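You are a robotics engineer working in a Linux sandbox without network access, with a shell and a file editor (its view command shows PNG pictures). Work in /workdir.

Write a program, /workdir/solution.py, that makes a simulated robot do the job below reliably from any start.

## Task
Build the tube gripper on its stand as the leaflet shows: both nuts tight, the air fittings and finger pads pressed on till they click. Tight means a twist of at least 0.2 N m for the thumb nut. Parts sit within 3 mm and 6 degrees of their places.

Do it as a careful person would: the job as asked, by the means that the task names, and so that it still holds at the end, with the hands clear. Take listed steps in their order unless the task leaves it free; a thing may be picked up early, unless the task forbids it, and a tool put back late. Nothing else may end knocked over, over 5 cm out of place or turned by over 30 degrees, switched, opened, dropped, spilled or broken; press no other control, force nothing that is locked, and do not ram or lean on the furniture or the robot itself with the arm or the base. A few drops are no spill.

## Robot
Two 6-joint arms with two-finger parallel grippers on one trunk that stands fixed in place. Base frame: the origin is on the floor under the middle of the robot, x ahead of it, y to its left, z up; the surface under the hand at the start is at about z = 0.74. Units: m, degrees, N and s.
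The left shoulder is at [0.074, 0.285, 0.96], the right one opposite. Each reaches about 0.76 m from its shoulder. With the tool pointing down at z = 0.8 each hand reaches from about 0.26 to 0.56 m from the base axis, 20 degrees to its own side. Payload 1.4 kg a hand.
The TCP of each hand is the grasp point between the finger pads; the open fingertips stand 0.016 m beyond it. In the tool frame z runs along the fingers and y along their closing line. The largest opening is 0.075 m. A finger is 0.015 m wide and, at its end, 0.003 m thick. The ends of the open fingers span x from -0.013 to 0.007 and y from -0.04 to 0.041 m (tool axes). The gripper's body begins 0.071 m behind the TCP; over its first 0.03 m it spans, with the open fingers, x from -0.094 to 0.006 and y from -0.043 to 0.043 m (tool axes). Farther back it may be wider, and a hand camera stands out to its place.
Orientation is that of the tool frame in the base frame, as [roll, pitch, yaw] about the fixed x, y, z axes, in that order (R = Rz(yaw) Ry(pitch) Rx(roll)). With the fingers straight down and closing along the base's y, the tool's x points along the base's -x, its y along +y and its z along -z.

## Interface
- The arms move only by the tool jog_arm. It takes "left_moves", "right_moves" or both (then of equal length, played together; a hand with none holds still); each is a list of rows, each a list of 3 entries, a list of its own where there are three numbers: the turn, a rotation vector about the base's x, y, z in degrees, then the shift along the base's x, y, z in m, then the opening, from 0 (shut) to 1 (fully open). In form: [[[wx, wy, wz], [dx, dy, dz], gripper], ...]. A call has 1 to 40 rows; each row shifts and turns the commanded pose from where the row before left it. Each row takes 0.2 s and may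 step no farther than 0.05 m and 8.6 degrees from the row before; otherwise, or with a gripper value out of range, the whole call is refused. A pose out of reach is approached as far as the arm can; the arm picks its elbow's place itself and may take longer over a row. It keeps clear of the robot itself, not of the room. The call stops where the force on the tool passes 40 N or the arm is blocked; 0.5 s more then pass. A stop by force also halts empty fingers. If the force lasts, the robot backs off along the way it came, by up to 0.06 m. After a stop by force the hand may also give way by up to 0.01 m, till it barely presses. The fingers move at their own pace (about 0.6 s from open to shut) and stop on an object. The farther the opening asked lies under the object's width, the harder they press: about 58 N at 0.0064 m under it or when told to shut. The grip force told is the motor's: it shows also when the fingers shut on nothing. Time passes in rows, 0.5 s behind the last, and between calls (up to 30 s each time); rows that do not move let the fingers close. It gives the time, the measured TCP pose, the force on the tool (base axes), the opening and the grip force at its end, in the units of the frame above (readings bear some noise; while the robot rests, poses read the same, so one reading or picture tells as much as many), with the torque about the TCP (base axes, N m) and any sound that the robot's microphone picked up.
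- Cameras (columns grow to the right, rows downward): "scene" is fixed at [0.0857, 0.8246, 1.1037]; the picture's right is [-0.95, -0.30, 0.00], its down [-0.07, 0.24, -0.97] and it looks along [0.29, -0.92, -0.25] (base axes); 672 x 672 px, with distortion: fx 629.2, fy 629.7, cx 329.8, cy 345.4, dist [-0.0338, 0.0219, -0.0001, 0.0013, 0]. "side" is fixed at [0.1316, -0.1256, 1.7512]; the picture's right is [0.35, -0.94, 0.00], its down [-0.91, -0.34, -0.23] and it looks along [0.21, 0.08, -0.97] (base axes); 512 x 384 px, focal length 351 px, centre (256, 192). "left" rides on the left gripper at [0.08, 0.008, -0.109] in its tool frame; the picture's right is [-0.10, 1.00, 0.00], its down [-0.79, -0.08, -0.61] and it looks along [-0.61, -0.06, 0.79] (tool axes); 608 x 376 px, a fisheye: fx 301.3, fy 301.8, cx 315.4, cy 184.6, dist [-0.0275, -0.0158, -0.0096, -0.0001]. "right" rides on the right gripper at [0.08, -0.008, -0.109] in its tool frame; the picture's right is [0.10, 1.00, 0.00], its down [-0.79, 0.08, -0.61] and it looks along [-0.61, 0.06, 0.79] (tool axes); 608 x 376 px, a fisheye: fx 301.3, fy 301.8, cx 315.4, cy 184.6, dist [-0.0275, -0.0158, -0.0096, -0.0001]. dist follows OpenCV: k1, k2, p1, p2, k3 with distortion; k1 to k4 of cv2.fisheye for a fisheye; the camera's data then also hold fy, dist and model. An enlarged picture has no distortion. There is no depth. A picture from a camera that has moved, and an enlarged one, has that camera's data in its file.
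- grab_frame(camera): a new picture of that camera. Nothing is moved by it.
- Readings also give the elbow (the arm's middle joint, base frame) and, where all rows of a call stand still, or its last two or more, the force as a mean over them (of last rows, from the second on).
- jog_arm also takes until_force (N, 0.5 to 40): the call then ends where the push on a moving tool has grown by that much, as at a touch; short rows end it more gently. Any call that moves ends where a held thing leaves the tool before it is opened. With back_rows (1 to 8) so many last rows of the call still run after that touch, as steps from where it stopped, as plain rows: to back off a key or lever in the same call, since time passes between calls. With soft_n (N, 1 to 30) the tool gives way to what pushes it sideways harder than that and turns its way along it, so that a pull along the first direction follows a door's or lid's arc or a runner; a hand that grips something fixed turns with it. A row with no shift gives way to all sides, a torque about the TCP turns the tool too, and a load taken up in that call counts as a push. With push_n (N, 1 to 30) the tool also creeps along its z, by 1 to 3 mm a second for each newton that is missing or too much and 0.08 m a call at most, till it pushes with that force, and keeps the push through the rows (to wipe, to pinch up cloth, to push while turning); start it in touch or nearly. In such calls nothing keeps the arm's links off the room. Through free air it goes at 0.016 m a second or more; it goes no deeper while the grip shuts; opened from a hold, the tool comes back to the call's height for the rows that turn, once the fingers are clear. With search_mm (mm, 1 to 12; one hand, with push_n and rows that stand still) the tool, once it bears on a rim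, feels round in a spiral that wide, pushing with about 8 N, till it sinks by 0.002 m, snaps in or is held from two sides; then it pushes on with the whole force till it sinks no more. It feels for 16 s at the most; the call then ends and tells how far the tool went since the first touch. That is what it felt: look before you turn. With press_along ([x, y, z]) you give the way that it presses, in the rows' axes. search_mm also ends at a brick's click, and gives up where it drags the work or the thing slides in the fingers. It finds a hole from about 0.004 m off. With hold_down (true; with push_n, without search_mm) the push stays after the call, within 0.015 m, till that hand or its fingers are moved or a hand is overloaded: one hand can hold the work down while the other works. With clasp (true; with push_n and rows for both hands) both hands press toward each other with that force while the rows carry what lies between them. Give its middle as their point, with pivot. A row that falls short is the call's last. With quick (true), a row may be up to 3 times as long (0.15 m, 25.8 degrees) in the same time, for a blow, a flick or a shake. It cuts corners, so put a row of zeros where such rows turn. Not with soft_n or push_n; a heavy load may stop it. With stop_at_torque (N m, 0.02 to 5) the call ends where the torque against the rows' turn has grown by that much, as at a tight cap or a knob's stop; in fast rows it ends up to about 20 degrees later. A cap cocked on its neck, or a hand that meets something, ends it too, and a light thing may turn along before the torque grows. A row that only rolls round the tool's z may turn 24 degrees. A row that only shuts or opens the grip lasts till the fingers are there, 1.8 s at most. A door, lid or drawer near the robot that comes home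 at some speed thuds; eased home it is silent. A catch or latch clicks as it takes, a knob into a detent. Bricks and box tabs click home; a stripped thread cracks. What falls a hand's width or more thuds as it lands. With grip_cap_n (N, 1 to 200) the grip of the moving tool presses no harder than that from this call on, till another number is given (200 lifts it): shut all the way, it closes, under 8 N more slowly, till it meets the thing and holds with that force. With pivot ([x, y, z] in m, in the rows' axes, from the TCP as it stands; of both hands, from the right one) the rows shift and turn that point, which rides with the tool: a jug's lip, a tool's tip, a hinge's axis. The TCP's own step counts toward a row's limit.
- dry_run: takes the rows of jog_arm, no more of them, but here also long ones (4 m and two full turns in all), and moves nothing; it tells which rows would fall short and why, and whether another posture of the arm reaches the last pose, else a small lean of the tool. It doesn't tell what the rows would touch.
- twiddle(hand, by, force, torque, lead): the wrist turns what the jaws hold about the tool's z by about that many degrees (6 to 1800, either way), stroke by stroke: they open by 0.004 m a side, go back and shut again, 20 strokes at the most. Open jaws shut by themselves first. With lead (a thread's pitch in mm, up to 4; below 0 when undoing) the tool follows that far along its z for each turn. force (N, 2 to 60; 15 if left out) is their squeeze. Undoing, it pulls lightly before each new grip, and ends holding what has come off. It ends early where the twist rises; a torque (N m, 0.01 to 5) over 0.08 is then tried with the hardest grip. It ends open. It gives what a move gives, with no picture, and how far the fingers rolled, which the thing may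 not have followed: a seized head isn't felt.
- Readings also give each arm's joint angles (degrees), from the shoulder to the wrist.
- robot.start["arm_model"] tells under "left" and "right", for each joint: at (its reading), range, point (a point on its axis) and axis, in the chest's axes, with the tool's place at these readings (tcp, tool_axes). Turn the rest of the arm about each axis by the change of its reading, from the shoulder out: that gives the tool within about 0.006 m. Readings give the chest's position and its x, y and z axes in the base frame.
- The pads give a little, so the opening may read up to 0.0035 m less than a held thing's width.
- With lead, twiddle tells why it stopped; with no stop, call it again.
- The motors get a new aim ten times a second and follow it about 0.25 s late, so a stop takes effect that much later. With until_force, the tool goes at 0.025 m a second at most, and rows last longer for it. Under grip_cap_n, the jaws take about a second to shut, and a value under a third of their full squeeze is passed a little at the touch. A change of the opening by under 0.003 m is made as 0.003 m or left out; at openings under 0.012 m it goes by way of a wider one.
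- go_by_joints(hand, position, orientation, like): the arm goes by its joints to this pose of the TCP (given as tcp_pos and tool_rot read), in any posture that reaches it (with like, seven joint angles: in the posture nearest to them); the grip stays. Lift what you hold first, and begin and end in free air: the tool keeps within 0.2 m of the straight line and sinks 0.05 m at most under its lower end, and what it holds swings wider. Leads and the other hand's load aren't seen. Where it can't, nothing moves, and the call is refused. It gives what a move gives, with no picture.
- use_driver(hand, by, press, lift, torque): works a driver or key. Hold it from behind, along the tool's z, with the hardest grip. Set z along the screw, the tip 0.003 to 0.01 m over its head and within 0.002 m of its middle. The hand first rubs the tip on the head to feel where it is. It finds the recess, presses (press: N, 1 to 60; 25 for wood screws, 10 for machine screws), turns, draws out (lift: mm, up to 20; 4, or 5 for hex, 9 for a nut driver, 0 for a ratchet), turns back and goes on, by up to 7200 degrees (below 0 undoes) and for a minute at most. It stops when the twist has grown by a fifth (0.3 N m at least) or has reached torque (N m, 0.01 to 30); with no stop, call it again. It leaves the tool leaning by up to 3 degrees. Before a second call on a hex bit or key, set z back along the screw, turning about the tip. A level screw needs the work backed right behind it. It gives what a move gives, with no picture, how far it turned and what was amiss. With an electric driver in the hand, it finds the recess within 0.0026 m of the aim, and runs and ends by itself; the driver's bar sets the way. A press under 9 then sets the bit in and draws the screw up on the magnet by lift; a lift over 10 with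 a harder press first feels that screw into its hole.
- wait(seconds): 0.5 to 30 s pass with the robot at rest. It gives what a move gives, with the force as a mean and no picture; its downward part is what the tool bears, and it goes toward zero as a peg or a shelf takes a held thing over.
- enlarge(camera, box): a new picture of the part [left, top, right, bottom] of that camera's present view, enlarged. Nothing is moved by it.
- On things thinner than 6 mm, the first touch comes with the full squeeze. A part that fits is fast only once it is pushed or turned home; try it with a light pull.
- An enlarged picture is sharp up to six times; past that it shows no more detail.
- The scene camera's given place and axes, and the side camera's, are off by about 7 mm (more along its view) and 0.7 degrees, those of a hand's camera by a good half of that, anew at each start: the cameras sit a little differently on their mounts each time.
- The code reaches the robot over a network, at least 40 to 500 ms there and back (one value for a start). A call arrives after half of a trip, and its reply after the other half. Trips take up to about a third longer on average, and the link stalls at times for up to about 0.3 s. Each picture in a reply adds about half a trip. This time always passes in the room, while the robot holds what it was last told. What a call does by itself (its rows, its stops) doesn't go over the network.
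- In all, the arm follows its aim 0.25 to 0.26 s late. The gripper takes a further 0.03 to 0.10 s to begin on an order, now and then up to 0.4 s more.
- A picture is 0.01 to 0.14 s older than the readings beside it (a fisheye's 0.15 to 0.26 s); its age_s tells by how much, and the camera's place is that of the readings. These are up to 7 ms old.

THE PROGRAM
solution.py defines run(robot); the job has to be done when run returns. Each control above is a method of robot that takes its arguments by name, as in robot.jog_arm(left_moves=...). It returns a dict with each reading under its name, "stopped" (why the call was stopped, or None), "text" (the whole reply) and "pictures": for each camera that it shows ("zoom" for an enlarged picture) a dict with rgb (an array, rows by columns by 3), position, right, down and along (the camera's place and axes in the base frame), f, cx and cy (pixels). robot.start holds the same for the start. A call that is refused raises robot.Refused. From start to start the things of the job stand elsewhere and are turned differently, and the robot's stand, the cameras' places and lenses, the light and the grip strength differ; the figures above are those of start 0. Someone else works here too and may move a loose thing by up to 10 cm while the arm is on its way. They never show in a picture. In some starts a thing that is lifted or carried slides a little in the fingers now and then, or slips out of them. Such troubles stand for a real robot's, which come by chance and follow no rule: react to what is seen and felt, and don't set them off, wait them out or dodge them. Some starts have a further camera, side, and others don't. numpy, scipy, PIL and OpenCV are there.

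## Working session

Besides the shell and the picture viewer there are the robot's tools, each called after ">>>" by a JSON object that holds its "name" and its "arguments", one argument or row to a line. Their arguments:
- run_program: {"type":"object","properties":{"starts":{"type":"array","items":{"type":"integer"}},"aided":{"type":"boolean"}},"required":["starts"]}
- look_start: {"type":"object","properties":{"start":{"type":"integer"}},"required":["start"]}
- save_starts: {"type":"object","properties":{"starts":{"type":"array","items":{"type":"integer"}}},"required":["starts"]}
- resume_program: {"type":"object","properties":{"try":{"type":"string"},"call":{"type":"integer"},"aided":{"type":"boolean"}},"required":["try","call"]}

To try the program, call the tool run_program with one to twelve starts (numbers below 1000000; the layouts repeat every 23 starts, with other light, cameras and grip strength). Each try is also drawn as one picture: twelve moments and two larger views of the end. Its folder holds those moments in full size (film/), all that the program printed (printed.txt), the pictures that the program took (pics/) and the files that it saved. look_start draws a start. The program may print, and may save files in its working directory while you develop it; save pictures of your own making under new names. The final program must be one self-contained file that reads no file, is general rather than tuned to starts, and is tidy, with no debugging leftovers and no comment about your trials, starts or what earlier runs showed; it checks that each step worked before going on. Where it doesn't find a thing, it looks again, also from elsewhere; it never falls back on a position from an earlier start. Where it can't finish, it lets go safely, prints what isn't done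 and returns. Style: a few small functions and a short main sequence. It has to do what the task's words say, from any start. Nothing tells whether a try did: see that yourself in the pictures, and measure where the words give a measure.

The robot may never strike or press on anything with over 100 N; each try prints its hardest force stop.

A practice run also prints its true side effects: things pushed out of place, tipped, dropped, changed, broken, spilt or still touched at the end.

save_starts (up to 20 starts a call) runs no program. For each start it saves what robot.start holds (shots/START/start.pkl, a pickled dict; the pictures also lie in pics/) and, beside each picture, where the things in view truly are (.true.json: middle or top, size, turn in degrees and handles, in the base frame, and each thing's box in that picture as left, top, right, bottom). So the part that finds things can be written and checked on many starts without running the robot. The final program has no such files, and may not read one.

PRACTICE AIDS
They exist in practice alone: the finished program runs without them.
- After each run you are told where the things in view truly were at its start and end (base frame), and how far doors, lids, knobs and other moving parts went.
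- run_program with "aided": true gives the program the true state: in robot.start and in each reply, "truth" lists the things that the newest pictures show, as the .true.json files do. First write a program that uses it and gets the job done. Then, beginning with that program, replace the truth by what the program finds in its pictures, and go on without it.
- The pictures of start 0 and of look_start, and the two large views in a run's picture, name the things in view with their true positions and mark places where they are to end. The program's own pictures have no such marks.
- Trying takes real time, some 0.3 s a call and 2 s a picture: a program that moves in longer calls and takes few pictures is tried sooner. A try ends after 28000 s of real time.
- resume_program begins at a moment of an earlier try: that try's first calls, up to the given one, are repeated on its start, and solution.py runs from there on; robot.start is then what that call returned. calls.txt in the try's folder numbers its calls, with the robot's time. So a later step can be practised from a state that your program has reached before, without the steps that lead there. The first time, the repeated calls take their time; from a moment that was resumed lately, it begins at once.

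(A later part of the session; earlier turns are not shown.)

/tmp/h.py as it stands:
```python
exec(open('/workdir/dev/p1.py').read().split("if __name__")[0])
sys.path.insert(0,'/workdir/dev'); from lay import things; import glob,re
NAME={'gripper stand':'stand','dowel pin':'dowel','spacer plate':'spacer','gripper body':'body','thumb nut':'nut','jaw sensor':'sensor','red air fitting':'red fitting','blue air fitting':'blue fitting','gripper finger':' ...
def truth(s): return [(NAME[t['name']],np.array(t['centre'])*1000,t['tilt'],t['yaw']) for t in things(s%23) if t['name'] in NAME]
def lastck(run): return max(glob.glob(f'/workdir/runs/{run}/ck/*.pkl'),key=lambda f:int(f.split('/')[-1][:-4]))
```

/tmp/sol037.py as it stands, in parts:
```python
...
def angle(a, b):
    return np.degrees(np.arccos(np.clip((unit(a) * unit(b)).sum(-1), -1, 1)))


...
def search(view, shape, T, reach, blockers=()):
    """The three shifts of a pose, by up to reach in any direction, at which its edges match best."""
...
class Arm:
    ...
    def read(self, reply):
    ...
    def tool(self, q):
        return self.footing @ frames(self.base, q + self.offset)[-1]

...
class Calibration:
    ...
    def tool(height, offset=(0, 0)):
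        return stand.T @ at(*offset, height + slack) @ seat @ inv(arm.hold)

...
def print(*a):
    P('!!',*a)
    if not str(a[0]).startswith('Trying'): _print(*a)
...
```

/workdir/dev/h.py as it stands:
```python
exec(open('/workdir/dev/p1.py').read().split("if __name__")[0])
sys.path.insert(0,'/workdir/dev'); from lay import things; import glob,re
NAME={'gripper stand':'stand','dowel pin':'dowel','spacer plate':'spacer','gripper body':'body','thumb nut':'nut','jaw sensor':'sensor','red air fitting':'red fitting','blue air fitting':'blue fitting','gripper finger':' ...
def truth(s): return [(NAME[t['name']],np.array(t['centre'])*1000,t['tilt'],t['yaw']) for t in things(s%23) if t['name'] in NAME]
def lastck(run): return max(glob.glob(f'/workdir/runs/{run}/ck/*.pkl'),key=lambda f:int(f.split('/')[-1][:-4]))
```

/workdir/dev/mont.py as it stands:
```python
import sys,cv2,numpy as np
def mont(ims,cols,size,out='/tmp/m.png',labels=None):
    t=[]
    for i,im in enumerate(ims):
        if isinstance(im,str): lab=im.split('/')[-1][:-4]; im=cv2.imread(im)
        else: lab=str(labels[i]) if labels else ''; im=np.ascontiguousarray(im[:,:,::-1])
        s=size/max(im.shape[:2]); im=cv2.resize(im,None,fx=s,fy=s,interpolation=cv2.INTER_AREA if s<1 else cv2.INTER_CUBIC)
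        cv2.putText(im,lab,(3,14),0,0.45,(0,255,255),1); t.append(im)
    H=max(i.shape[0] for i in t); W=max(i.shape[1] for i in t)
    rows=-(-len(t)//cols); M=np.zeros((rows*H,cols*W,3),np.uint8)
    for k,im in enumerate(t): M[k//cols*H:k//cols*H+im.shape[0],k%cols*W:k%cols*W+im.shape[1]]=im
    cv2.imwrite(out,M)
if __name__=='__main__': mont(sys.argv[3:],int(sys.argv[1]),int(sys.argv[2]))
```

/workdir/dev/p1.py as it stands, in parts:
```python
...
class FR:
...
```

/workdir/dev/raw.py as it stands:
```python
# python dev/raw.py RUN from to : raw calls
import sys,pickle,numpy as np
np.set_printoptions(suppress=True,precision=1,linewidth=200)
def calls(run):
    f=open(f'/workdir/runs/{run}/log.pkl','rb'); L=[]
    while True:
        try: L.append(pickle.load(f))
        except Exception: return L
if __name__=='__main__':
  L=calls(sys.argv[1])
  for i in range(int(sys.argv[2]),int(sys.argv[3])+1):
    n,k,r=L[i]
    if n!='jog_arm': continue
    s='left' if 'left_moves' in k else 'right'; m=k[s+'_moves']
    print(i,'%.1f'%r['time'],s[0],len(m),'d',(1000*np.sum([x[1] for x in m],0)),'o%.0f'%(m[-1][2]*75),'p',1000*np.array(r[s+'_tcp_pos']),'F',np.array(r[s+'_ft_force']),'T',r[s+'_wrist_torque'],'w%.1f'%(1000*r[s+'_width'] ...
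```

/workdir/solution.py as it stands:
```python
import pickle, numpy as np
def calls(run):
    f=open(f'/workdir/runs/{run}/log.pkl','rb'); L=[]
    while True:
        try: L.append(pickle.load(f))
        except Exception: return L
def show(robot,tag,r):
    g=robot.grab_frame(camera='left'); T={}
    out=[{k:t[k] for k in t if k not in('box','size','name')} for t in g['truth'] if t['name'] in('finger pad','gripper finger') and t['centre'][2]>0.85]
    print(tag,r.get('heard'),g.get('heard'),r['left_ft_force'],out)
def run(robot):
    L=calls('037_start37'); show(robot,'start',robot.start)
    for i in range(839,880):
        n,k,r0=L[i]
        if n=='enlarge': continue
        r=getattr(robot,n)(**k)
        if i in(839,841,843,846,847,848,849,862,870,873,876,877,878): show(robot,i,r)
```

>>> {"name": "resume_program", "arguments": {
  "try": "037_start37",
  "call": 838,
  "aided": true
}}

```text
start 37: the program ran to its end; ended at 1820 s after 53 calls; force stops 0; side effects: none; picture: runs/038_start37/film.png
truly, at the start (base frame, m): gripper stand middle [0.462, 0.067, 0.782], turned -89.0 degrees; spacer plate middle [0.36, 0.35, 0.759], turned 47.0 degrees; gripper body middle [0.652, 0.199, 0.798], turned -96.0 degrees; dowel pin middle [0.378, 0.177, 0.766], turned -16.0 degrees; jaw sensor middle [0.474, -0.068, 0.772], turned -89.0 degrees; gripper finger middle [0.361, 0.115, 0.767], turned 111.0 degrees; dowel pin middle [0.419, -0.099, 0.766], turned 162.0 degrees; jaw sensor middle [0.475, -0.113, 0.772], turned -89.0 degrees; gripper finger middle [0.574, -0.064, 0.767], turned 94.0 degrees; thumb nut middle [0.36, 0.036, 0.758], turned 84.0 degrees; red air fitting middle [0.61, -0.092, 0.751], turned -74.0 degrees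; finger pad middle [0.291, 0.047, 0.758], turned -145.0 degrees; thumb nut middle [0.266, -0.152, 0.753], turned 89.0 degrees; blue air fitting middle [0.586, -0.197, 0.757], turned -92.0 degrees; finger pad middle [0.588, 0.068, 0.758], turned -123.0 degrees; beige kit board middle [0.437, 0.066, 0.752], turned -89.0 degrees
truly, at the end (base frame, m): gripper stand middle [0.462, 0.067, 0.782], turned -89.0 degrees; spacer plate middle [0.472, 0.067, 0.787], turned -90.0 degrees; gripper body middle [0.466, 0.067, 0.853], turned -89.0 degrees; dowel pin middle [0.482, 0.103, 0.785], turned -79.0 degrees; jaw sensor middle [0.503, 0.051, 0.845], turned -89.0 degrees; gripper finger middle [0.472, 0.085, 0.886], turned 91.0 degrees; dowel pin middle [0.484, 0.031, 0.785], turned 29.0 degrees; jaw sensor middle [0.502, 0.083, 0.845], turned -89.0 degrees; gripper finger middle [0.472, 0.049, 0.886], turned 91.0 degrees; thumb nut middle [0.471, 0.129, 0.808], turned -102.0 degrees; red air fitting middle [0.431, 0.082, 0.848], turned -148.0 degrees; finger pad middle [0.291, 0.047, 0.758], turned -142.0 degrees; thumb nut middle [0.473, 0.005, 0.808], turned -65.0 degrees; blue air fitting middle [0.432, 0.05, 0.848], turned 142.0 degrees; finger pad middle [0.472, 0.085, 0.915], turned 91.0 degrees; beige kit board middle [0.437, 0.066, 0.752], turned -89.0 degrees
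truly, parts that move: brown mailer left front ear turns from 90 (shut) to 0 (open) degrees: -0 at the start, -0 to -0 on the way, -0 at the end; brown mailer left inner wall turns from 90 (shut) to 0 (open) degrees: 0 at the start, 0 to 0 on the way, 0 at the end
869, 0.903]}, {'centre': [0.471, 0.085, 0.915], 'yaw': 91.0, 'tilt': 1, 'foot_top_z': [0.904, 0.925]}]
848 None None [0.3, -0.1, -0.2] [{'centre': [0.471, 0.085, 0.886], 'yaw': 91.0, 'tilt': 0, 'foot_top_z': [0.869, 0.903]}, {'centre': [0.472, 0.049, 0.886], 'yaw': 91.0, 'tilt': 0, 'foot_top_z': [0.869, 0.903]}, {'centre': [0.471, 0.085, 0.915], 'yaw': 94.0, 'tilt': 0, 'foot_top_z': [0.905, 0.925]}]
849 None None [-0.9, 0.1, -2.1] [{'centre': [0.471, 0.085, 0.886], 'yaw': 91.0, 'tilt': 0, 'foot_top_z': [0.869, 0.903]}, {'centre': [0.472, 0.049, 0.886], 'yaw': 91.0, 'tilt': 0, 'foot_top_z': [0.869, 0.903]}, {'centre': [0.471, 0.085, 0.915], 'yaw': 94.0, 'tilt': 0, 'foot_top_z': [0.905, 0.925]}]
862 None None [3.5, -2.1, 5.7] [{'centre': [0.471, 0.085, 0.886], 'yaw': 91.0, 'tilt': 0, 'foot_top_z': [0.869, 0.903]}, {'centre': [0.472, 0.049, 0.886], 'yaw': 91.0, 'tilt': 0, 'foot_top_z': [0.869, 0.903]}, {'centre': [0.471, 0.085, 0.914], 'yaw': 92.0, 'tilt': 4, 'foot_top_z': [0.904, 0.925]}]
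870 None None [0.7, -0.3, 4.3] [{'centre': [0.471, 0.085, 0.886], 'yaw': 91.0, 'tilt': 0, 'foot_top_z': [0.869, 0.903]}, {'centre': [0.472, 0.049, 0.886], 'yaw': 91.0, 'tilt': 0, 'foot_top_z': [0.869, 0.903]}, {'centre': [0.471, 0.085, 0.914], 'yaw': 92.0, 'tilt': 6, 'foot_top_z': [0.903, 0.926]}]
873 None None [-6.3, 3.4, 16.7] [{'centre': [0.472, 0.085, 0.886], 'yaw': 91.0, 'tilt': 1, 'foot_top_z': [0.869, 0.903]}, {'centre': [0.472, 0.049, 0.886], 'yaw': 91.0, 'tilt': 0, 'foot_top_z': [0.869, 0.903]}, {'centre': [0.47, 0.085, 0.914], 'yaw': 92.0, 'tilt': 10, 'foot_top_z': [0.903, 0.926]}]
876 None None [-2.4, 1.2, 26.7] [{'centre': [0.472, 0.085, 0.886], 'yaw': 91.0, 'tilt': 1, 'foot_top_z': [0.869, 0.903]}, {'centre': [0.472, 0.049, 0.886], 'yaw': 91.0, 'tilt': 0, 'foot_top_z': [0.869, 0.903]}, {'centre': [0.47, 0.085, 0.914], 'yaw': 92.0, 'tilt': 10, 'foot_top_z': [0.903, 0.926]}]
877 None None [2.9, -3.0, 3.9] [{'centre': [0.472, 0.085, 0.886], 'yaw': 91.0, 'tilt': 0, 'foot_top_z': [0.869, 0.903]}, {'centre': [0.472, 0.049, 0.886], 'yaw': 91.0, 'tilt': 0, 'foot_top_z': [0.869, 0.903]}, {'centre': [0.471, 0.084, 0.915], 'yaw': 91.0, 'tilt': 5, 'foot_top_z': [0.904, 0.926]}]
878 None None [1.7, -0.2, -0.3] [{'centre': [0.472, 0.085, 0.886], 'yaw': 91.0, 'tilt': 0, 'foot_top_z': [0.869, 0.903]}, {'centre': [0.472, 0.049, 0.886], 'yaw': 91.0, 'tilt': 0, 'foot_top_z': [0.869, 0.903]}, {'centre': [0.472, 0.085, 0.915], 'yaw': 91.0, 'tilt': 0, 'foot_top_z': [0.905, 0.925]}]
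```

```bash
cd /workdir; sed -E "s/\{'centre': \[0.47[12], 0.0(85|49), 0.886\][^}]*\},? ?//g" runs/038_start37/printed.txt | cut -c1-170 | head -7; rm -f /tmp/m.png; python dev/mont.py 4 380 runs/037_start37/v/{151,152,154}.png runs/037_start37/v/$(grep "seen_pad" <(ls runs/037_start37/s) | tail -1 | cut -d_ -f1).png
```

```text
start None None [-1.6, 0.8, 0.9] [{'centre': [0.47, 0.085, 0.926], 'yaw': 91.0, 'tilt': 1, 'foot_top_z': [0.916, 0.936]}]
839 None None [1.4, 1.6, 8.4] [{'centre': [0.471, 0.085, 0.917], 'yaw': 91.0, 'tilt': 1, 'foot_top_z': [0.906, 0.927]}]
841 None None [-1.5, 1.8, 5.9] [{'centre': [0.471, 0.085, 0.917], 'yaw': 91.0, 'tilt': 1, 'foot_top_z': [0.907, 0.927]}]
843 None None [0.3, 1.1, 13.9] [{'centre': [0.471, 0.085, 0.916], 'yaw': 91.0, 'tilt': 1, 'foot_top_z': [0.906, 0.927]}]
846 None None [2.4, -1.0, 23.2] [{'centre': [0.471, 0.085, 0.914], 'yaw': 91.0, 'tilt': 1, 'foot_top_z': [0.904, 0.925]}]
847 None None [-4.0, 0.2, -0.9] [{'centre': [0.471, 0.085, 0.915], 'yaw': 91.0, 'tilt': 1, 'foot_top_z': [0.904, 0.925]}]
848 None None [0.3, -0.1, -0.2] [{'centre': [0.471, 0.085, 0.915], 'yaw': 94.0, 'tilt': 0, 'foot_top_z': [0.905, 0.925]}]
```

View /tmp/m.png

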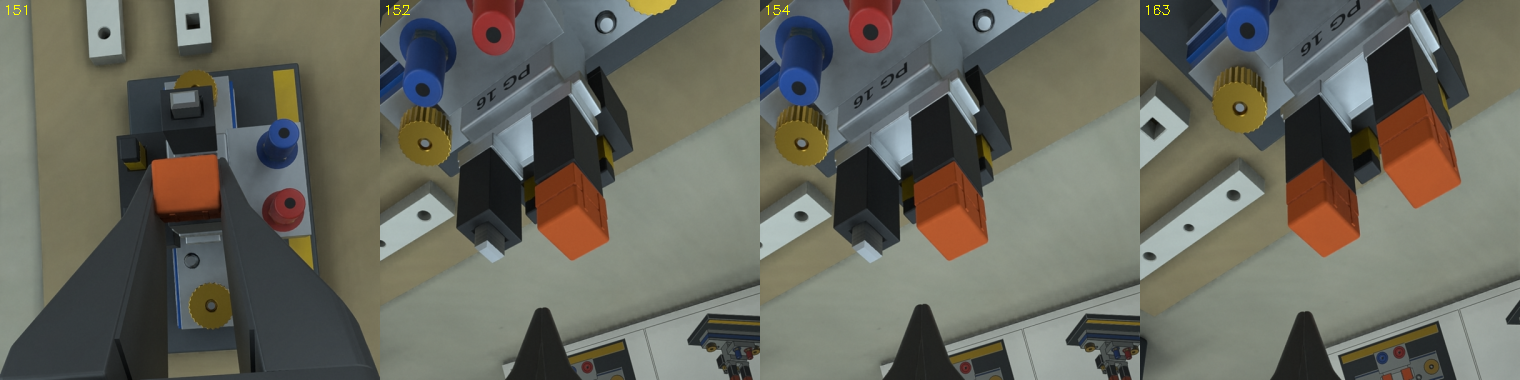

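```bash
cd /workdir; cp /tmp/sol037.py solution.py; cp -r src src_037; python - <<'E'
import re,glob,collections
C=collections.defaultdict(list)
for d in sorted(glob.glob('runs/03[67]_start*')):
    L=open(d+'/log.txt').read().split('\n')
    for i,l in enumerate(L):
        m=re.search(r"plan ([a-z ]+) \[.*tilt ([\d.]+) ([\d.]+) q.*'stage'.*float64\(([\d.]+)\)",l)
        if not m: continue
        seg=[];n=0
        for x in L[i+1:i+40]:
            seg.append(x)
            if ' obs ' in x: n+=1
            if n==2 and ('hold ' in x or 'inspect' in x): break
            if 'Trying' in x: break
        if n<2: continue
        mv=re.search(r'moved ([\d.]+)',seg[-1]); bad='inspect' in seg[-1] and (' False' in seg[-1] or float(mv.group(1))>8)
        C[m.group(1),int(float(m.group(4))) if m.group(1) not in('dowel','finger') else int(float(m.group(4)))%180].append(('X' if bad else '.')+(str(int(float(m.group(3)))) if bad else ''))
for k in sorted(C): print(k,len(C[k]),''.join(C[k]))
E
cat src/b_shape.py | head -82; head -30 src/a_math.py
```

```text
('blue fitting', 90) 8 ........
('body', 0) 5 .....
('body', 44) 3 ...
('body', 51) 4 ....
('dowel', 0) 2 ..
('dowel', 90) 2 ..
('finger', 0) 1 .
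('finger', 90) 1 .
('nut', 0) 2 ..
('nut', 90) 7 .......
('pad', 0) 3 ...
('pad', 90) 16 ................
('pad', 180) 1 .
('red fitting', 90) 11 ...........
('sensor', 0) 24 X45...X0..X15.......X30X45.......
('sensor', 90) 1 .
('spacer', 0) 2 ..
# ---------------------------------------------------------------- shapes

def rect(width, depth, z, x=0, y=0):
    return np.array([[-1, -1, 0], [1, -1, 0], [1, 1, 0], [-1, 1, 0]]) * [width / 2, depth / 2, 0] + [x, y, z]


def ring(diameter, z, x=0, y=0, corners=20):
    return place(spin(Z, np.arange(corners) * 360 / corners), X[None] * diameter / 2)[:, 0] + [x, y, z]


def slab(width, depth, bottom, top, x=0, y=0):
    return np.vstack([rect(width, depth, z, x, y) for z in (bottom, top)])


def rod(diameter, bottom, top, x=0, y=0, corners=20):
    return np.vstack([ring(diameter, z, x, y, corners) for z in (bottom, top)])


class Shape:
    """Convex solids (corners, colour) and flat marks (outline, colour), as bounding planes and sample points."""

    def __init__(self, solids=(), marks=(), step=2):
        self.solids, self.marks, self.step = list(solids), list(marks), step
        self.planes, self.edges, self.faces = [], [np.zeros((0, 12))], [np.zeros((0, 7))]
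        for corners, colour in self.solids:
            self.add_solid(ConvexHull(corners), colour)
        for outline, colour in self.marks:
            normal = unit(np.cross(outline[1] - outline[0], outline[2] - outline[1]))
            for a, b in zip(outline, np.roll(outline, 1, 0)):
                self.add_edge(a, b, normal, normal)
            for triangle in zip(outline[1:], outline[2:], itertools.repeat(outline[0])):
                self.add_face(np.array(triangle), normal, colour)
        self.edges, self.faces = np.vstack(self.edges), np.vstack(self.faces)
        self.corners = np.vstack([corners for corners, _ in self.solids + self.marks])
        self.middle = (self.corners.min(0) + self.corners.max(0)) / 2
        self.radius = norm(self.corners - self.middle, axis=1).max()

    def add_solid(self, hull, colour):
        self.planes.append(np.unique(hull.equations.round(6), axis=0))
        normals = hull.equations[:, :3]
        for i, triangle in enumerate(hull.simplices):
            self.add_face(hull.points[triangle], normals[i], colour)
            for k, j in enumerate(hull.neighbors[i]):
                if j > i and normals[i] @ normals[j] < 0.9999:
                    self.add_edge(*hull.points[np.delete(triangle, k)], normals[i], normals[j])

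    def add_edge(self, a, b, first, second):
        count = int(norm(b - a) / self.step + len(self.edges) * 0.618 % 1)
        points = a + (np.arange(count)[:, None] + 0.5) / max(count, 1) * (b - a)
        self.edges.append(np.c_[points, np.tile(np.r_[unit(b - a), first, second], (count, 1))])

    def add_face(self, triangle, normal, colour):
        count = int(norm(np.cross(*(triangle[1:] - triangle[0]))) / (4 * self.step ** 2) + len(self.faces) * 0.618 % 1)
        u, v = np.sqrt((np.arange(count) + 0.5) / max(count, 1)), (np.arange(count) * 0.618 + 0.5) % 1
        points = np.c_[1 - u, u * (1 - v), u * v] @ triangle
        self.faces.append(np.c_[points, np.tile(np.r_[normal, colour], (count, 1))])

    def planes_at(self, T):
        return [planes @ inv(T) for planes in self.planes]


def outside(solids, points):
    """How far each point lies outside all the solids, each given by its planes."""
    if not solids:
        return np.full(points.shape[:-1], 999.0)
    planes = np.vstack(solids)
    starts = np.cumsum([0] + [len(p) for p in solids[:-1]])
    return np.maximum.reduceat(points @ planes[:, :3].T + planes[:, 3], starts, -1).min(-1)


def hidden(solids, points, eye, margin=-0.25):
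    """Which points the solids, grown by the margin, hide from the eye."""
    if not solids or not len(points):
        return np.zeros(len(points), bool)
    planes = np.vstack(solids)
    starts = np.cumsum([0] + [len(p) for p in solids[:-1]])
    rate = (eye - points) @ planes[:, :3].T + 1e-9
    cross = (margin - points @ planes[:, :3].T - planes[:, 3]) / rate
    enter = np.maximum.reduceat(np.where(rate < 0, cross, 0), starts, 1).clip(0)
    return (enter < np.minimum.reduceat(np.where(rate > 0, cross, 1), starts, 1).clip(max=1)).any(1)


"""Builds the tube gripper on its stand. Lengths are in mm, angles in degrees, forces in N."""
import collections
import contextlib
import copy
import functools
import itertools
import operator

import cv2
import numpy as np
from numpy.linalg import inv, norm, solve
from scipy.spatial import ConvexHull
from scipy.spatial.transform import Rotation

X, Y, Z = np.eye(3)
TABLE, BOARD, TALLEST = 740, 750, 870
by_first, by_merit = operator.itemgetter(0), operator.attrgetter("merit")


class Trouble(Exception):
    """A step that did not work out."""


class Stopped(Trouble):
    """A move that the robot ended early."""


# ---------------------------------------------------------------- poses

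def pose(turn=(0, 0, 0), shift=(0, 0, 0)):
```

```bash
cd /workdir; cat > /tmp/t7.py <<'E'
exec(open('/workdir/dev/h.py').read())
from raw import calls
for d in sorted(glob.glob('runs/03[67]_start*')):
    L=open(d+'/log.txt').read().split('\n'); C=None
    for i,l in enumerate(L):
        m=re.search(r"plan sensor \[.*w (\d+) open ([\d.]+) ([\d.]+) tilt ([\d.]+) ([\d.]+) q.*'stage'.*float64\(0.0\)",l)
        if not m: continue
        seg=[];n=0
        for x in L[i+1:i+40]:
            seg.append(x)
            if ' obs ' in x: n+=1
            if n==2 and ('hold ' in x or 'inspect' in x): break
            if 'Trying' in x: break
        if n<2: continue
        mv=re.search(r'moved ([\d.]+)',seg[-1]); bad='inspect' in seg[-1] and (' False' in seg[-1] or float(mv.group(1))>8)
        p=[x for x in seg if 'push' in x][0]; j=int(p[1:].split()[0]); C=C or calls(d[5:]); s='left' if 'left_moves' in C[j][1] else 'right'
        P=np.array([C[k][2][s+'_tcp_pos'] for k in range(j,j+4)])*1000; h=[x for x in seg if 'hold' in x]
        a=Arm(FR(),s); a.read(C[j][2]); R=a.tool(a.q)[:3,:3]
        print('X' if bad else '.',d[6:8]+':'+d[14:],j,'w',m.group(1),'t',m.group(4),m.group(5),re.search(r'left (\[.*?\])',p).group(1),'d',' '.join(str((x).round(1)) for x in np.diff(P,axis=0)[:2]),'sup',[re.search(r'sup (\S+)',x).group(1) for x in h[:2]],'cam %.0f'%angle(R@[-.55,0,.83],-Z))
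E
python /tmp/t7.py | tr -s ' '
```

```text
X 36:12 649 w 10 t 42.0 45.0 [ 0.4 -1.1 5.2] d [-0.4 1.3 0.6] [-0.2 -0.1 -0.1] sup ['0.87', '0.91'] cam 15
. 36:12 675 w 10 t 44.0 45.0 [-0.6 -0. 4.3] d [1.4 0.9 0.7] [-0.3 -0.1 -0.3] sup ['0.83', '0.77'] cam 22
. 36:13 716 w 8 t 2.0 0.0 [-1.4 -0.4 4.1] d [ 1. -0.9 0.6] [-0.5 -0.5 -0.1] sup ['0.88', '0.86'] cam 35
. 36:13 770 w 8 t 14.0 15.0 [-0.2 0.3 3. ] d [ 0.6 -0.1 0.7] [ 0.2 0. -0.1] sup ['0.99', '0.95'] cam 19
X 36:14 525 w 8 t 3.0 0.0 [-0.7 -0.7 1.7] d [-0.4 -0.1 0.1] [0.5 0.4 0.3] sup ['0.74', '0.72'] cam 36
. 36:14 553 w 10 t 26.0 60.0 [-1. 0. 3.5] d [0.4 0. 0.9] [ 0. -0.3 0.2] sup ['0.69', '0.74'] cam 95
. 36:14 583 w 8 t 13.0 15.0 [-1.6 -0.5 2.1] d [0.2 0. 0.8] [-0.4 0.3 -0.1] sup ['0.78', '0.81'] cam 43
X 36:16 607 w 10 t 7.0 15.0 [-1.3 -1.9 3.1] d [1. 2.5 0.7] [1.4 0.8 1.5] sup ['0.77', '0.74'] cam 48
. 36:16 655 w 10 t 45.0 45.0 [ 2.2 1.3 -1.3] d [-0.7 -1.1 0.5] [-0.1 0.1 0. ] sup ['0.18', '0.91'] cam 6
. 36:16 698 w 10 t 42.0 45.0 [0.8 0.4 5.9] d [-0.5 0.5 0.9] [1.3 0.6 1.2] sup ['0.85', '0.89'] cam 5
. 37:1 785 w 10 t 27.0 30.0 [-0.9 1.2 3. ] d [ 0.1 -0.4 0.6] [ 0.1 0.4 -0.1] sup ['0.88', '0.87'] cam 58
. 37:1 839 w 10 t 27.0 30.0 [-0.6 0.2 1.9] d [-0.2 -0.2 0.2] [ 0.1 -0.4 0. ] sup ['0.82', '0.73'] cam 66
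. 37:11 548 w 10 t 28.0 30.0 [-1.3 -1.5 0.2] d [1.2 1.4 0.4] [ 0.1 -0.2 -0.1] sup ['0.80', '0.79'] cam 63
. 37:11 606 w 10 t 30.0 30.0 [-1.6 -0.4 2.1] d [0.3 0.5 0.5] [-0.1 -0.5 0. ] sup ['0.80', '0.76'] cam 62
. 37:15 629 w 8 t 14.0 15.0 [-0.8 -1.6 2.2] d [0.7 0.7 1. ] [-0.2 -0.1 0. ] sup ['0.95', '0.96'] cam 20
X 37:15 690 w 8 t 28.0 30.0 [-0.7 0.2 1.4] d [ 0.9 -0.2 1. ] [-0.4 0. -0.1] sup ['0.95', '0.96'] cam 10
X 37:15 727 w 10 t 59.0 45.0 [ 1.7 -1. 1.1] d [-1. 0.5 1.1] [-0.7 -1.4 1.6] sup ['0.38', '0.80'] cam 19
. 37:19 749 w 10 t 28.0 30.0 [-1.5 -2.2 1.4] d [1.1 2. 1.1] [-1.7 0.8 -0.5] sup ['0.75', '0.78'] cam 67
. 37:19 813 w 10 t 30.0 30.0 [-0.4 -1.6 0.4] d [1.3 2. 2.1] [-1.6 0.3 -0.8] sup ['0.76', '0.78'] cam 67
. 37:37 541 w 8 t 2.0 0.0 [-1.3 -1.8 1.7] d [ 1. -1.1 0.4] [ 0.2 -0.1 0.3] sup ['0.72', '0.58'] cam 37
. 37:4 594 w 8 t 1.0 0.0 [0.8 2.8 1.5] d [ 0. -0.1 0.9] [-0.5 -1.5 -2. ] sup ['0.77', '0.77'] cam 32
. 37:5 989 w 10 t 28.0 30.0 [-3.2 -0.2 0.7] d [ 0.6 -0.9 0.5] [ 0. -0.3 0.1] sup ['0.78', '0.80'] cam 63
. 37:5 1046 w 10 t 29.0 30.0 [-1.9 -0. 1.6] d [ 0.8 -0.6 0.6] [0.7 1.5 0.5] sup ['0.77', '0.75'] cam 64
. 37:6 574 w 8 t 15.0 15.0 [-0.8 -3.5 0.8] d [0.1 0.6 0.7] [ 0.8 -2.2 1.1] sup ['0.79', '0.73'] cam 52
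```

```bash
cd /workdir; wc -l src/*; cat src/a_math.py src/b_shape.py src/c_parts.py
```

```text
  134 src/a_math.py
   82 src/b_shape.py
  103 src/c_parts.py
  188 src/d_vision.py
  134 src/e_find.py
  123 src/f_arm.py
  117 src/g_space.py
  296 src/h_look.py
  122 src/i_plan.py
  179 src/j_hand.py
  220 src/k_fit.py
  112 src/l_haul.py
   22 src/m_main.py
 1832 total
"""Builds the tube gripper on its stand. Lengths are in mm, angles in degrees, forces in N."""
import collections
import contextlib
import copy
import functools
import itertools
import operator

import cv2
import numpy as np
from numpy.linalg import inv, norm, solve
from scipy.spatial import ConvexHull
from scipy.spatial.transform import Rotation

X, Y, Z = np.eye(3)
TABLE, BOARD, TALLEST = 740, 750, 870
by_first, by_merit = operator.itemgetter(0), operator.attrgetter("merit")


class Trouble(Exception):
    """A step that did not work out."""


class Stopped(Trouble):
    """A move that the robot ended early."""


# ---------------------------------------------------------------- poses

def pose(turn=(0, 0, 0), shift=(0, 0, 0)):
    """4x4 poses from rotation vectors and shifts; either may be an array of them."""
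    w, shift = np.broadcast_arrays(np.radians(turn), shift)
    angle = norm(w, axis=-1)[..., None, None] + 1e-12
    k = np.cross(np.eye(3), w[..., None, :]) / angle
    T = np.zeros(w.shape[:-1] + (4, 4))
    T[..., :3, :3] = np.eye(3) + np.sin(angle) * k + (1 - np.cos(angle)) * k @ k
    T[..., :3, 3], T[..., 3, 3] = shift, 1
    return T


def spin(axis, angle):
    return pose(np.multiply.outer(angle, axis))


def at(x=0, y=0, z=0):
    return pose(shift=np.stack(np.broadcast_arrays(x, y, z), -1))


def about(point, T):
    """The same turn, about another point."""
    return at(*point) @ T @ at(*-point)


def nudge(step):
    """The pose of a 6-vector: turn, then shift."""
    return pose(step[..., :3], step[..., 3:])


def gap(A, B):
    """The 6-vector that leads from pose A to pose B, in the axes of A."""
    D = inv(A) @ B
    return np.concatenate([Rotation.from_matrix(D[..., :3, :3]).as_rotvec(degrees=True), D[..., :3, 3]], -1)


def place(T, points):
    return points @ np.swapaxes(T[..., :3, :3], -1, -2) + T[..., None, :3, 3]


def unit(v):
    return v / (norm(v, axis=-1, keepdims=True) + 1e-12)


def angle(a, b):
    return np.degrees(np.arccos(np.clip((unit(a) * unit(b)).sum(-1), -1, 1)))


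def heading(v):
    return np.degrees(np.arctan2(v[..., 1], v[..., 0]))


def facing(axis):
    """The least turn that brings z onto the axis."""
    return pose(unit(np.cross(Z, axis) + 1e-9 * X) * angle(Z, axis)[..., None])


def downward(yaw, pitch=0, roll=0):
    """The tool pointing down, leaning by pitch towards the heading yaw, with its camera behind it."""
    return spin(Z, yaw) @ spin(X, roll) @ spin(Y, 180 - np.asarray(pitch))


def lifted(T, height):
    """Tool poses raised by a height in the plane of the fingers, which so slide past what lies between them."""
    closing = T[..., :3, 1]
    up = Z - closing * closing[..., 2:].clip(-0.7, 0.7)
    return pose(shift=np.asarray(height)[..., None] * up / up[..., 2:]) @ T


# ---------------------------------------------------------------- kinematics

AXES = np.array([Z, Y, Y, Y, X, Z])
LINKS = at(*np.array([[20, 0, 0], [0, 0, 264], [-60, 0, 245], [0, 0, 73.9], [0, 0, 0], [44.1, 0, 166.5]]).T)
LOW, HIGH = np.array([[-148, -88, 2, -88, -88, -118], [148, 118, 175, 88, 88, 118]])
STIFFNESS = np.radians([80e3, 80e3, 80e3, 10e3, 10e3, 10e3])


def frames(base, q):
    """The frames of the six joints, before each one turns, and last that of the tool."""
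    chain = [at(*base)]
    for i, axis in enumerate(AXES):
        chain.append(chain[-1] @ spin(axis, q[..., i]) @ LINKS[i])
    return chain


def joints(base, T):
    """The joint angles for tool poses; not a number where the arm is too short."""
    wrist = T[..., :3, :] @ [-44.1, 0, -166.5, 1] - base
    yaw = heading(wrist)
    R = spin(Z, -yaw) @ T
    pitch, side = np.arctan2(R[..., 0, 2], R[..., 2, 2]) % (2 * np.pi), np.arcsin(-R[..., 1, 2].clip(-1, 1))
    roll = heading((spin(X, -np.degrees(side)) @ spin(Y, -np.degrees(pitch)) @ R)[..., 0])
    r, z = norm(wrist[..., :2], axis=-1) - 20 - 73.9 * np.sin(pitch), wrist[..., 2] - 73.9 * np.cos(pitch)
    upper, fore = 264, np.hypot(60, 245)
    cosine = (r * r + z * z - upper ** 2 - fore ** 2) / (2 * upper * fore)
    bend = np.arccos(np.where(abs(cosine) < 1, cosine, np.nan))
    shoulder = np.arctan2(r, z) - np.arctan2(fore * np.sin(bend), upper + fore * np.cos(bend))
    elbow = bend + np.arctan2(60, 245)
    return np.stack([yaw, *np.degrees([shoulder, elbow, pitch - shoulder - elbow, side]), roll], -1)


def leeway(q):
    """Degrees to the nearest joint limit; those to the stretched elbow are worth less."""
    return np.nan_to_num(np.minimum(np.minimum(q - LOW, HIGH - q).min(-1), 0.5 * (q[..., 2] - 23)), nan=-99)


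# ---------------------------------------------------------------- shapes

def rect(width, depth, z, x=0, y=0):
    return np.array([[-1, -1, 0], [1, -1, 0], [1, 1, 0], [-1, 1, 0]]) * [width / 2, depth / 2, 0] + [x, y, z]


def ring(diameter, z, x=0, y=0, corners=20):
    return place(spin(Z, np.arange(corners) * 360 / corners), X[None] * diameter / 2)[:, 0] + [x, y, z]


def slab(width, depth, bottom, top, x=0, y=0):
    return np.vstack([rect(width, depth, z, x, y) for z in (bottom, top)])


def rod(diameter, bottom, top, x=0, y=0, corners=20):
    return np.vstack([ring(diameter, z, x, y, corners) for z in (bottom, top)])


class Shape:
    """Convex solids (corners, colour) and flat marks (outline, colour), as bounding planes and sample points."""

    def __init__(self, solids=(), marks=(), step=2):
        self.solids, self.marks, self.step = list(solids), list(marks), step
        self.planes, self.edges, self.faces = [], [np.zeros((0, 12))], [np.zeros((0, 7))]
        for corners, colour in self.solids:
            self.add_solid(ConvexHull(corners), colour)
        for outline, colour in self.marks:
            normal = unit(np.cross(outline[1] - outline[0], outline[2] - outline[1]))
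            for a, b in zip(outline, np.roll(outline, 1, 0)):
                self.add_edge(a, b, normal, normal)
            for triangle in zip(outline[1:], outline[2:], itertools.repeat(outline[0])):
                self.add_face(np.array(triangle), normal, colour)
        self.edges, self.faces = np.vstack(self.edges), np.vstack(self.faces)
        self.corners = np.vstack([corners for corners, _ in self.solids + self.marks])
        self.middle = (self.corners.min(0) + self.corners.max(0)) / 2
        self.radius = norm(self.corners - self.middle, axis=1).max()

    def add_solid(self, hull, colour):
        self.planes.append(np.unique(hull.equations.round(6), axis=0))
        normals = hull.equations[:, :3]
        for i, triangle in enumerate(hull.simplices):
            self.add_face(hull.points[triangle], normals[i], colour)
            for k, j in enumerate(hull.neighbors[i]):
                if j > i and normals[i] @ normals[j] < 0.9999:
                    self.add_edge(*hull.points[np.delete(triangle, k)], normals[i], normals[j])

    def add_edge(self, a, b, first, second):
        count = int(norm(b - a) / self.step + len(self.edges) * 0.618 % 1)
        points = a + (np.arange(count)[:, None] + 0.5) / max(count, 1) * (b - a)
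        self.edges.append(np.c_[points, np.tile(np.r_[unit(b - a), first, second], (count, 1))])

    def add_face(self, triangle, normal, colour):
        count = int(norm(np.cross(*(triangle[1:] - triangle[0]))) / (4 * self.step ** 2) + len(self.faces) * 0.618 % 1)
        u, v = np.sqrt((np.arange(count) + 0.5) / max(count, 1)), (np.arange(count) * 0.618 + 0.5) % 1
        points = np.c_[1 - u, u * (1 - v), u * v] @ triangle
        self.faces.append(np.c_[points, np.tile(np.r_[normal, colour], (count, 1))])

    def planes_at(self, T):
        return [planes @ inv(T) for planes in self.planes]


def outside(solids, points):
    """How far each point lies outside all the solids, each given by its planes."""
    if not solids:
        return np.full(points.shape[:-1], 999.0)
    planes = np.vstack(solids)
    starts = np.cumsum([0] + [len(p) for p in solids[:-1]])
    return np.maximum.reduceat(points @ planes[:, :3].T + planes[:, 3], starts, -1).min(-1)


def hidden(solids, points, eye, margin=-0.25):
    """Which points the solids, grown by the margin, hide from the eye."""
    if not solids or not len(points):
        return np.zeros(len(points), bool)
    planes = np.vstack(solids)
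    starts = np.cumsum([0] + [len(p) for p in solids[:-1]])
    rate = (eye - points) @ planes[:, :3].T + 1e-9
    cross = (margin - points @ planes[:, :3].T - planes[:, 3]) / rate
    enter = np.maximum.reduceat(np.where(rate < 0, cross, 0), starts, 1).clip(0)
    return (enter < np.minimum.reduceat(np.where(rate > 0, cross, 1), starts, 1).clip(max=1)).any(1)


# ---------------------------------------------------------------- the kit and the hand

ANY, GREY, BLACK, YELLOW, GOLD, ORANGE, RED, BLUE = range(8)
BOTH = (-1, 1)


def finger_pieces(width, sections):
    """Both fingers as convex pieces; a section gives z, the back edge, the inner face's relief and the thickness."""
    cuts = [[(x, width / 2 + relief + y, z) for x in (back, 6) for y in (0, thick)]
            for z, back, relief, thick in sections]
    return [(np.array(a + b) * [1, side, 1], BLACK) for a, b in zip(cuts, cuts[1:]) for side in BOTH]


FINGER = ((16, -6.7, 0, 2.85), (-10.65, -29, 0.65, 6.9), (-30, -47.3, 2.1, 13.5), (-56, -90, 3, 22), (-74, -94, 3, 22))


@functools.cache
def hand(width):
    """The gripper in the tool frame: fingers, rail, motor, and last the camera's stalk and the camera."""
    body = (slab(104, 88, -92, -70, -42), rod(62, -200, -92, -44, 0, 8), slab(90, 24, -135, -119, 32),
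            place(at(80, 0, -109) @ spin(Y, -37.6), slab(28, 44, -28, 0)))
    return Shape(finger_pieces(width, FINGER) + [(piece, BLACK) for piece in body], step=5)


def fingertips(width):
    shape = Shape(finger_pieces(width, FINGER[:3]), step=0.8)
    shape.edges = shape.edges[(abs(shape.edges[:, 5]) > 0.3) | (shape.edges[:, 2] > 15.9)]
    return shape


def fitting(colour):
    stem = np.vstack([ring(3.6, 0), rod(5.9, 1.8, 12)])
    return Shape([(stem, GOLD), (rod(14.4, 12, 18), GOLD), (rod(13.7, 18, 37.6), colour)], [(ring(4.9, 37.7), ANY)], 0.8)


def body():
    solids = [(slab(152, 40, 0, 6.8), GREY), (slab(45.2, 29.6, 6.8, 62), GREY), (slab(59.6, 15.5, 62, 68), GREY),
              (slab(57.8, 26, 26, 54, 0, 28), BLACK), (slab(58, 38, 32, 48, 0, -34), GREY)]
    marks = []
    for side, colour in zip(BOTH, (RED, BLUE)):
        solids += [(slab(17.6, 19.6, 68, 76, 18 * side), GREY), (slab(6, 10, 76, 119, 18 * side), GREY)]
        marks += [(ring(7.1, 6.8, 62 * side), ANY), (ring(9.3, 6.8, 36 * side, 11), ANY),
                  (rect(10.8, 8.6, 54, 16 * side, 31.2), BLACK), (ring(20.8, 48, 16 * side, -40), colour),
                  (ring(6.3, 48, 16 * side, -40), ANY)]
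    return Shape(solids, marks, 2)


def pad():
    ribs = [place(at(8 * side, y, 10) @ spin(Y, 90 * side), rect(16, 1.7, 0)) for side in BOTH for y in (-5, 5)]
    return Shape([(slab(16, 20, 0, 10), ORANGE), (slab(15.8, 19.8, 10, 19.8), ORANGE)],
                 [(outline, ORANGE) for outline in ribs + [rect(8.5, 12.6, 0)[::-1]]], 0.8)


# Each part's origin is the middle of its underside as it is fitted; the stand's lies on its block between the studs.
SHAPES = {
    "stand": Shape([(slab(188.9, 118.9, -27.6, -11.9, 0, -10.2), BLACK), (slab(152, 48, -11.9, 0), GREY)]
                   + [(rod(5.8, 0, 33.5, 62 * side, 0, 16), ANY) for side in BOTH],
                   [(rect(180.4, 14.3, -11.7, 0, -59.1), YELLOW)]
                   + [(ring(8.6, 0, 36 * side, 10.8), BLACK) for side in BOTH], 2.5),
    "dowel": Shape([(np.vstack([rod(8, 1.6, 30.4), rod(5.7, 0, 32)]), ANY)], step=0.8),
    "spacer": Shape([(slab(152, 44, 0.3, 12), BLUE)],
                    [(ring(size, z, x * side, y)[::way], ANY) for side in BOTH for z, way in ((12, 1), (0.3, -1))
                     for size, x, y in ((7.3, 62, 0), (9.5, 36, 11))], 2),
    "body": body(),
    "nut": Shape([(rod(15, 0, 4.3), GOLD), (rod(25.5, 4.3, 16, corners=32), GOLD)],
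                 [(ring(7.3, 16), ANY), (ring(7.3, 0)[::-1], ANY)], 0.8),
    "sensor": Shape([(slab(10, 8, 0, 36.8), YELLOW), (slab(9.85, 7.8, 36.8, 44), BLACK)], step=0.8),
    "red fitting": fitting(RED),
    "blue fitting": fitting(BLUE),
    "finger": Shape([(slab(16, 19.9, 0, 34), BLACK)],
                    [(rect(6.4, 10.4, 34), BLACK), (rect(6.4, 10.4, 0)[::-1], BLACK)], 0.8),
    "pad": pad(),
    "board": Shape([(slab(600, 320, -10, 0), ANY), (slab(165, 24, 0, 12.5, 202.5, 100), GREY),
                    (slab(80, 24, 0, 15, 157.5, 35), GREY)] + [(slab(8, 60, 0, 10, x, -55), GREY) for x in (-250, -160)],
                   [(ring(size, 12.5, x, 100), BLACK) for x, size in ((135, 9), (180, 7), (225, 9), (270, 7))], 4),
    "neighbours": Shape([(slab(150, 145, -10, 66, 400, 140), ANY),
                         (np.vstack([rect(480, 200, -10, 80, 365), rect(480, 20, 290, 80, 455)]), ANY)], step=50),
    "robot": Shape([(slab(250, 980, 800, 900, 40), ANY)]
                   + [(rod(130, 900, 1020, 60, 300 * side, 8), ANY) for side in BOTH], step=50),
}

# The leaflet's steps: the part, its seat on the stand, the height above it at which it meets its hole or post, the
# height to which it slides under a light push, and that push.
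Step = collections.namedtuple("Step", "kind seat entry proud push")
STEPS = ([Step("dowel", at(36 * side, 10.8, -12), 12, 0, 2) for side in BOTH]
         + [Step("spacer", at(), 33.5, 0, 2), Step("body", at(z=12), 21.5, 0, 2)]
         + [Step("nut", at(62 * side, 0, 18.8), 14.7, 6.5, 2) for side in BOTH]
         + [Step("sensor", at(16 * side, 31.2, 42), 24, 0, 2) for side in BOTH]
         + [Step("red fitting", at(-16, -40, 48), 12, 5.5, 7), Step("blue fitting", at(16, -40, 48), 12, 5.5, 7)]
         + [Step("finger", at(18 * side, 0, 88), 43, 0, 2) for side in BOTH]
         + [Step("pad", at(18 * side, 0, 122), 9, 1.5, 7) for side in BOTH])
CLICKING = ("red fitting", "blue fitting", "pad")
END_FOR_END = ("dowel", "spacer", "finger")


@functools.cache
def built(count):
    """The shape of the stand after that many steps."""
    members = [(SHAPES["stand"], np.eye(4))] + [(SHAPES[step.kind], step.seat) for step in STEPS[:count]]
    return Shape([(place(T, corners), colour) for shape, T in members for corners, colour in shape.solids],
                 [(place(T, corners), colour) for shape, T in members for corners, colour in shape.marks], 1.5)
```

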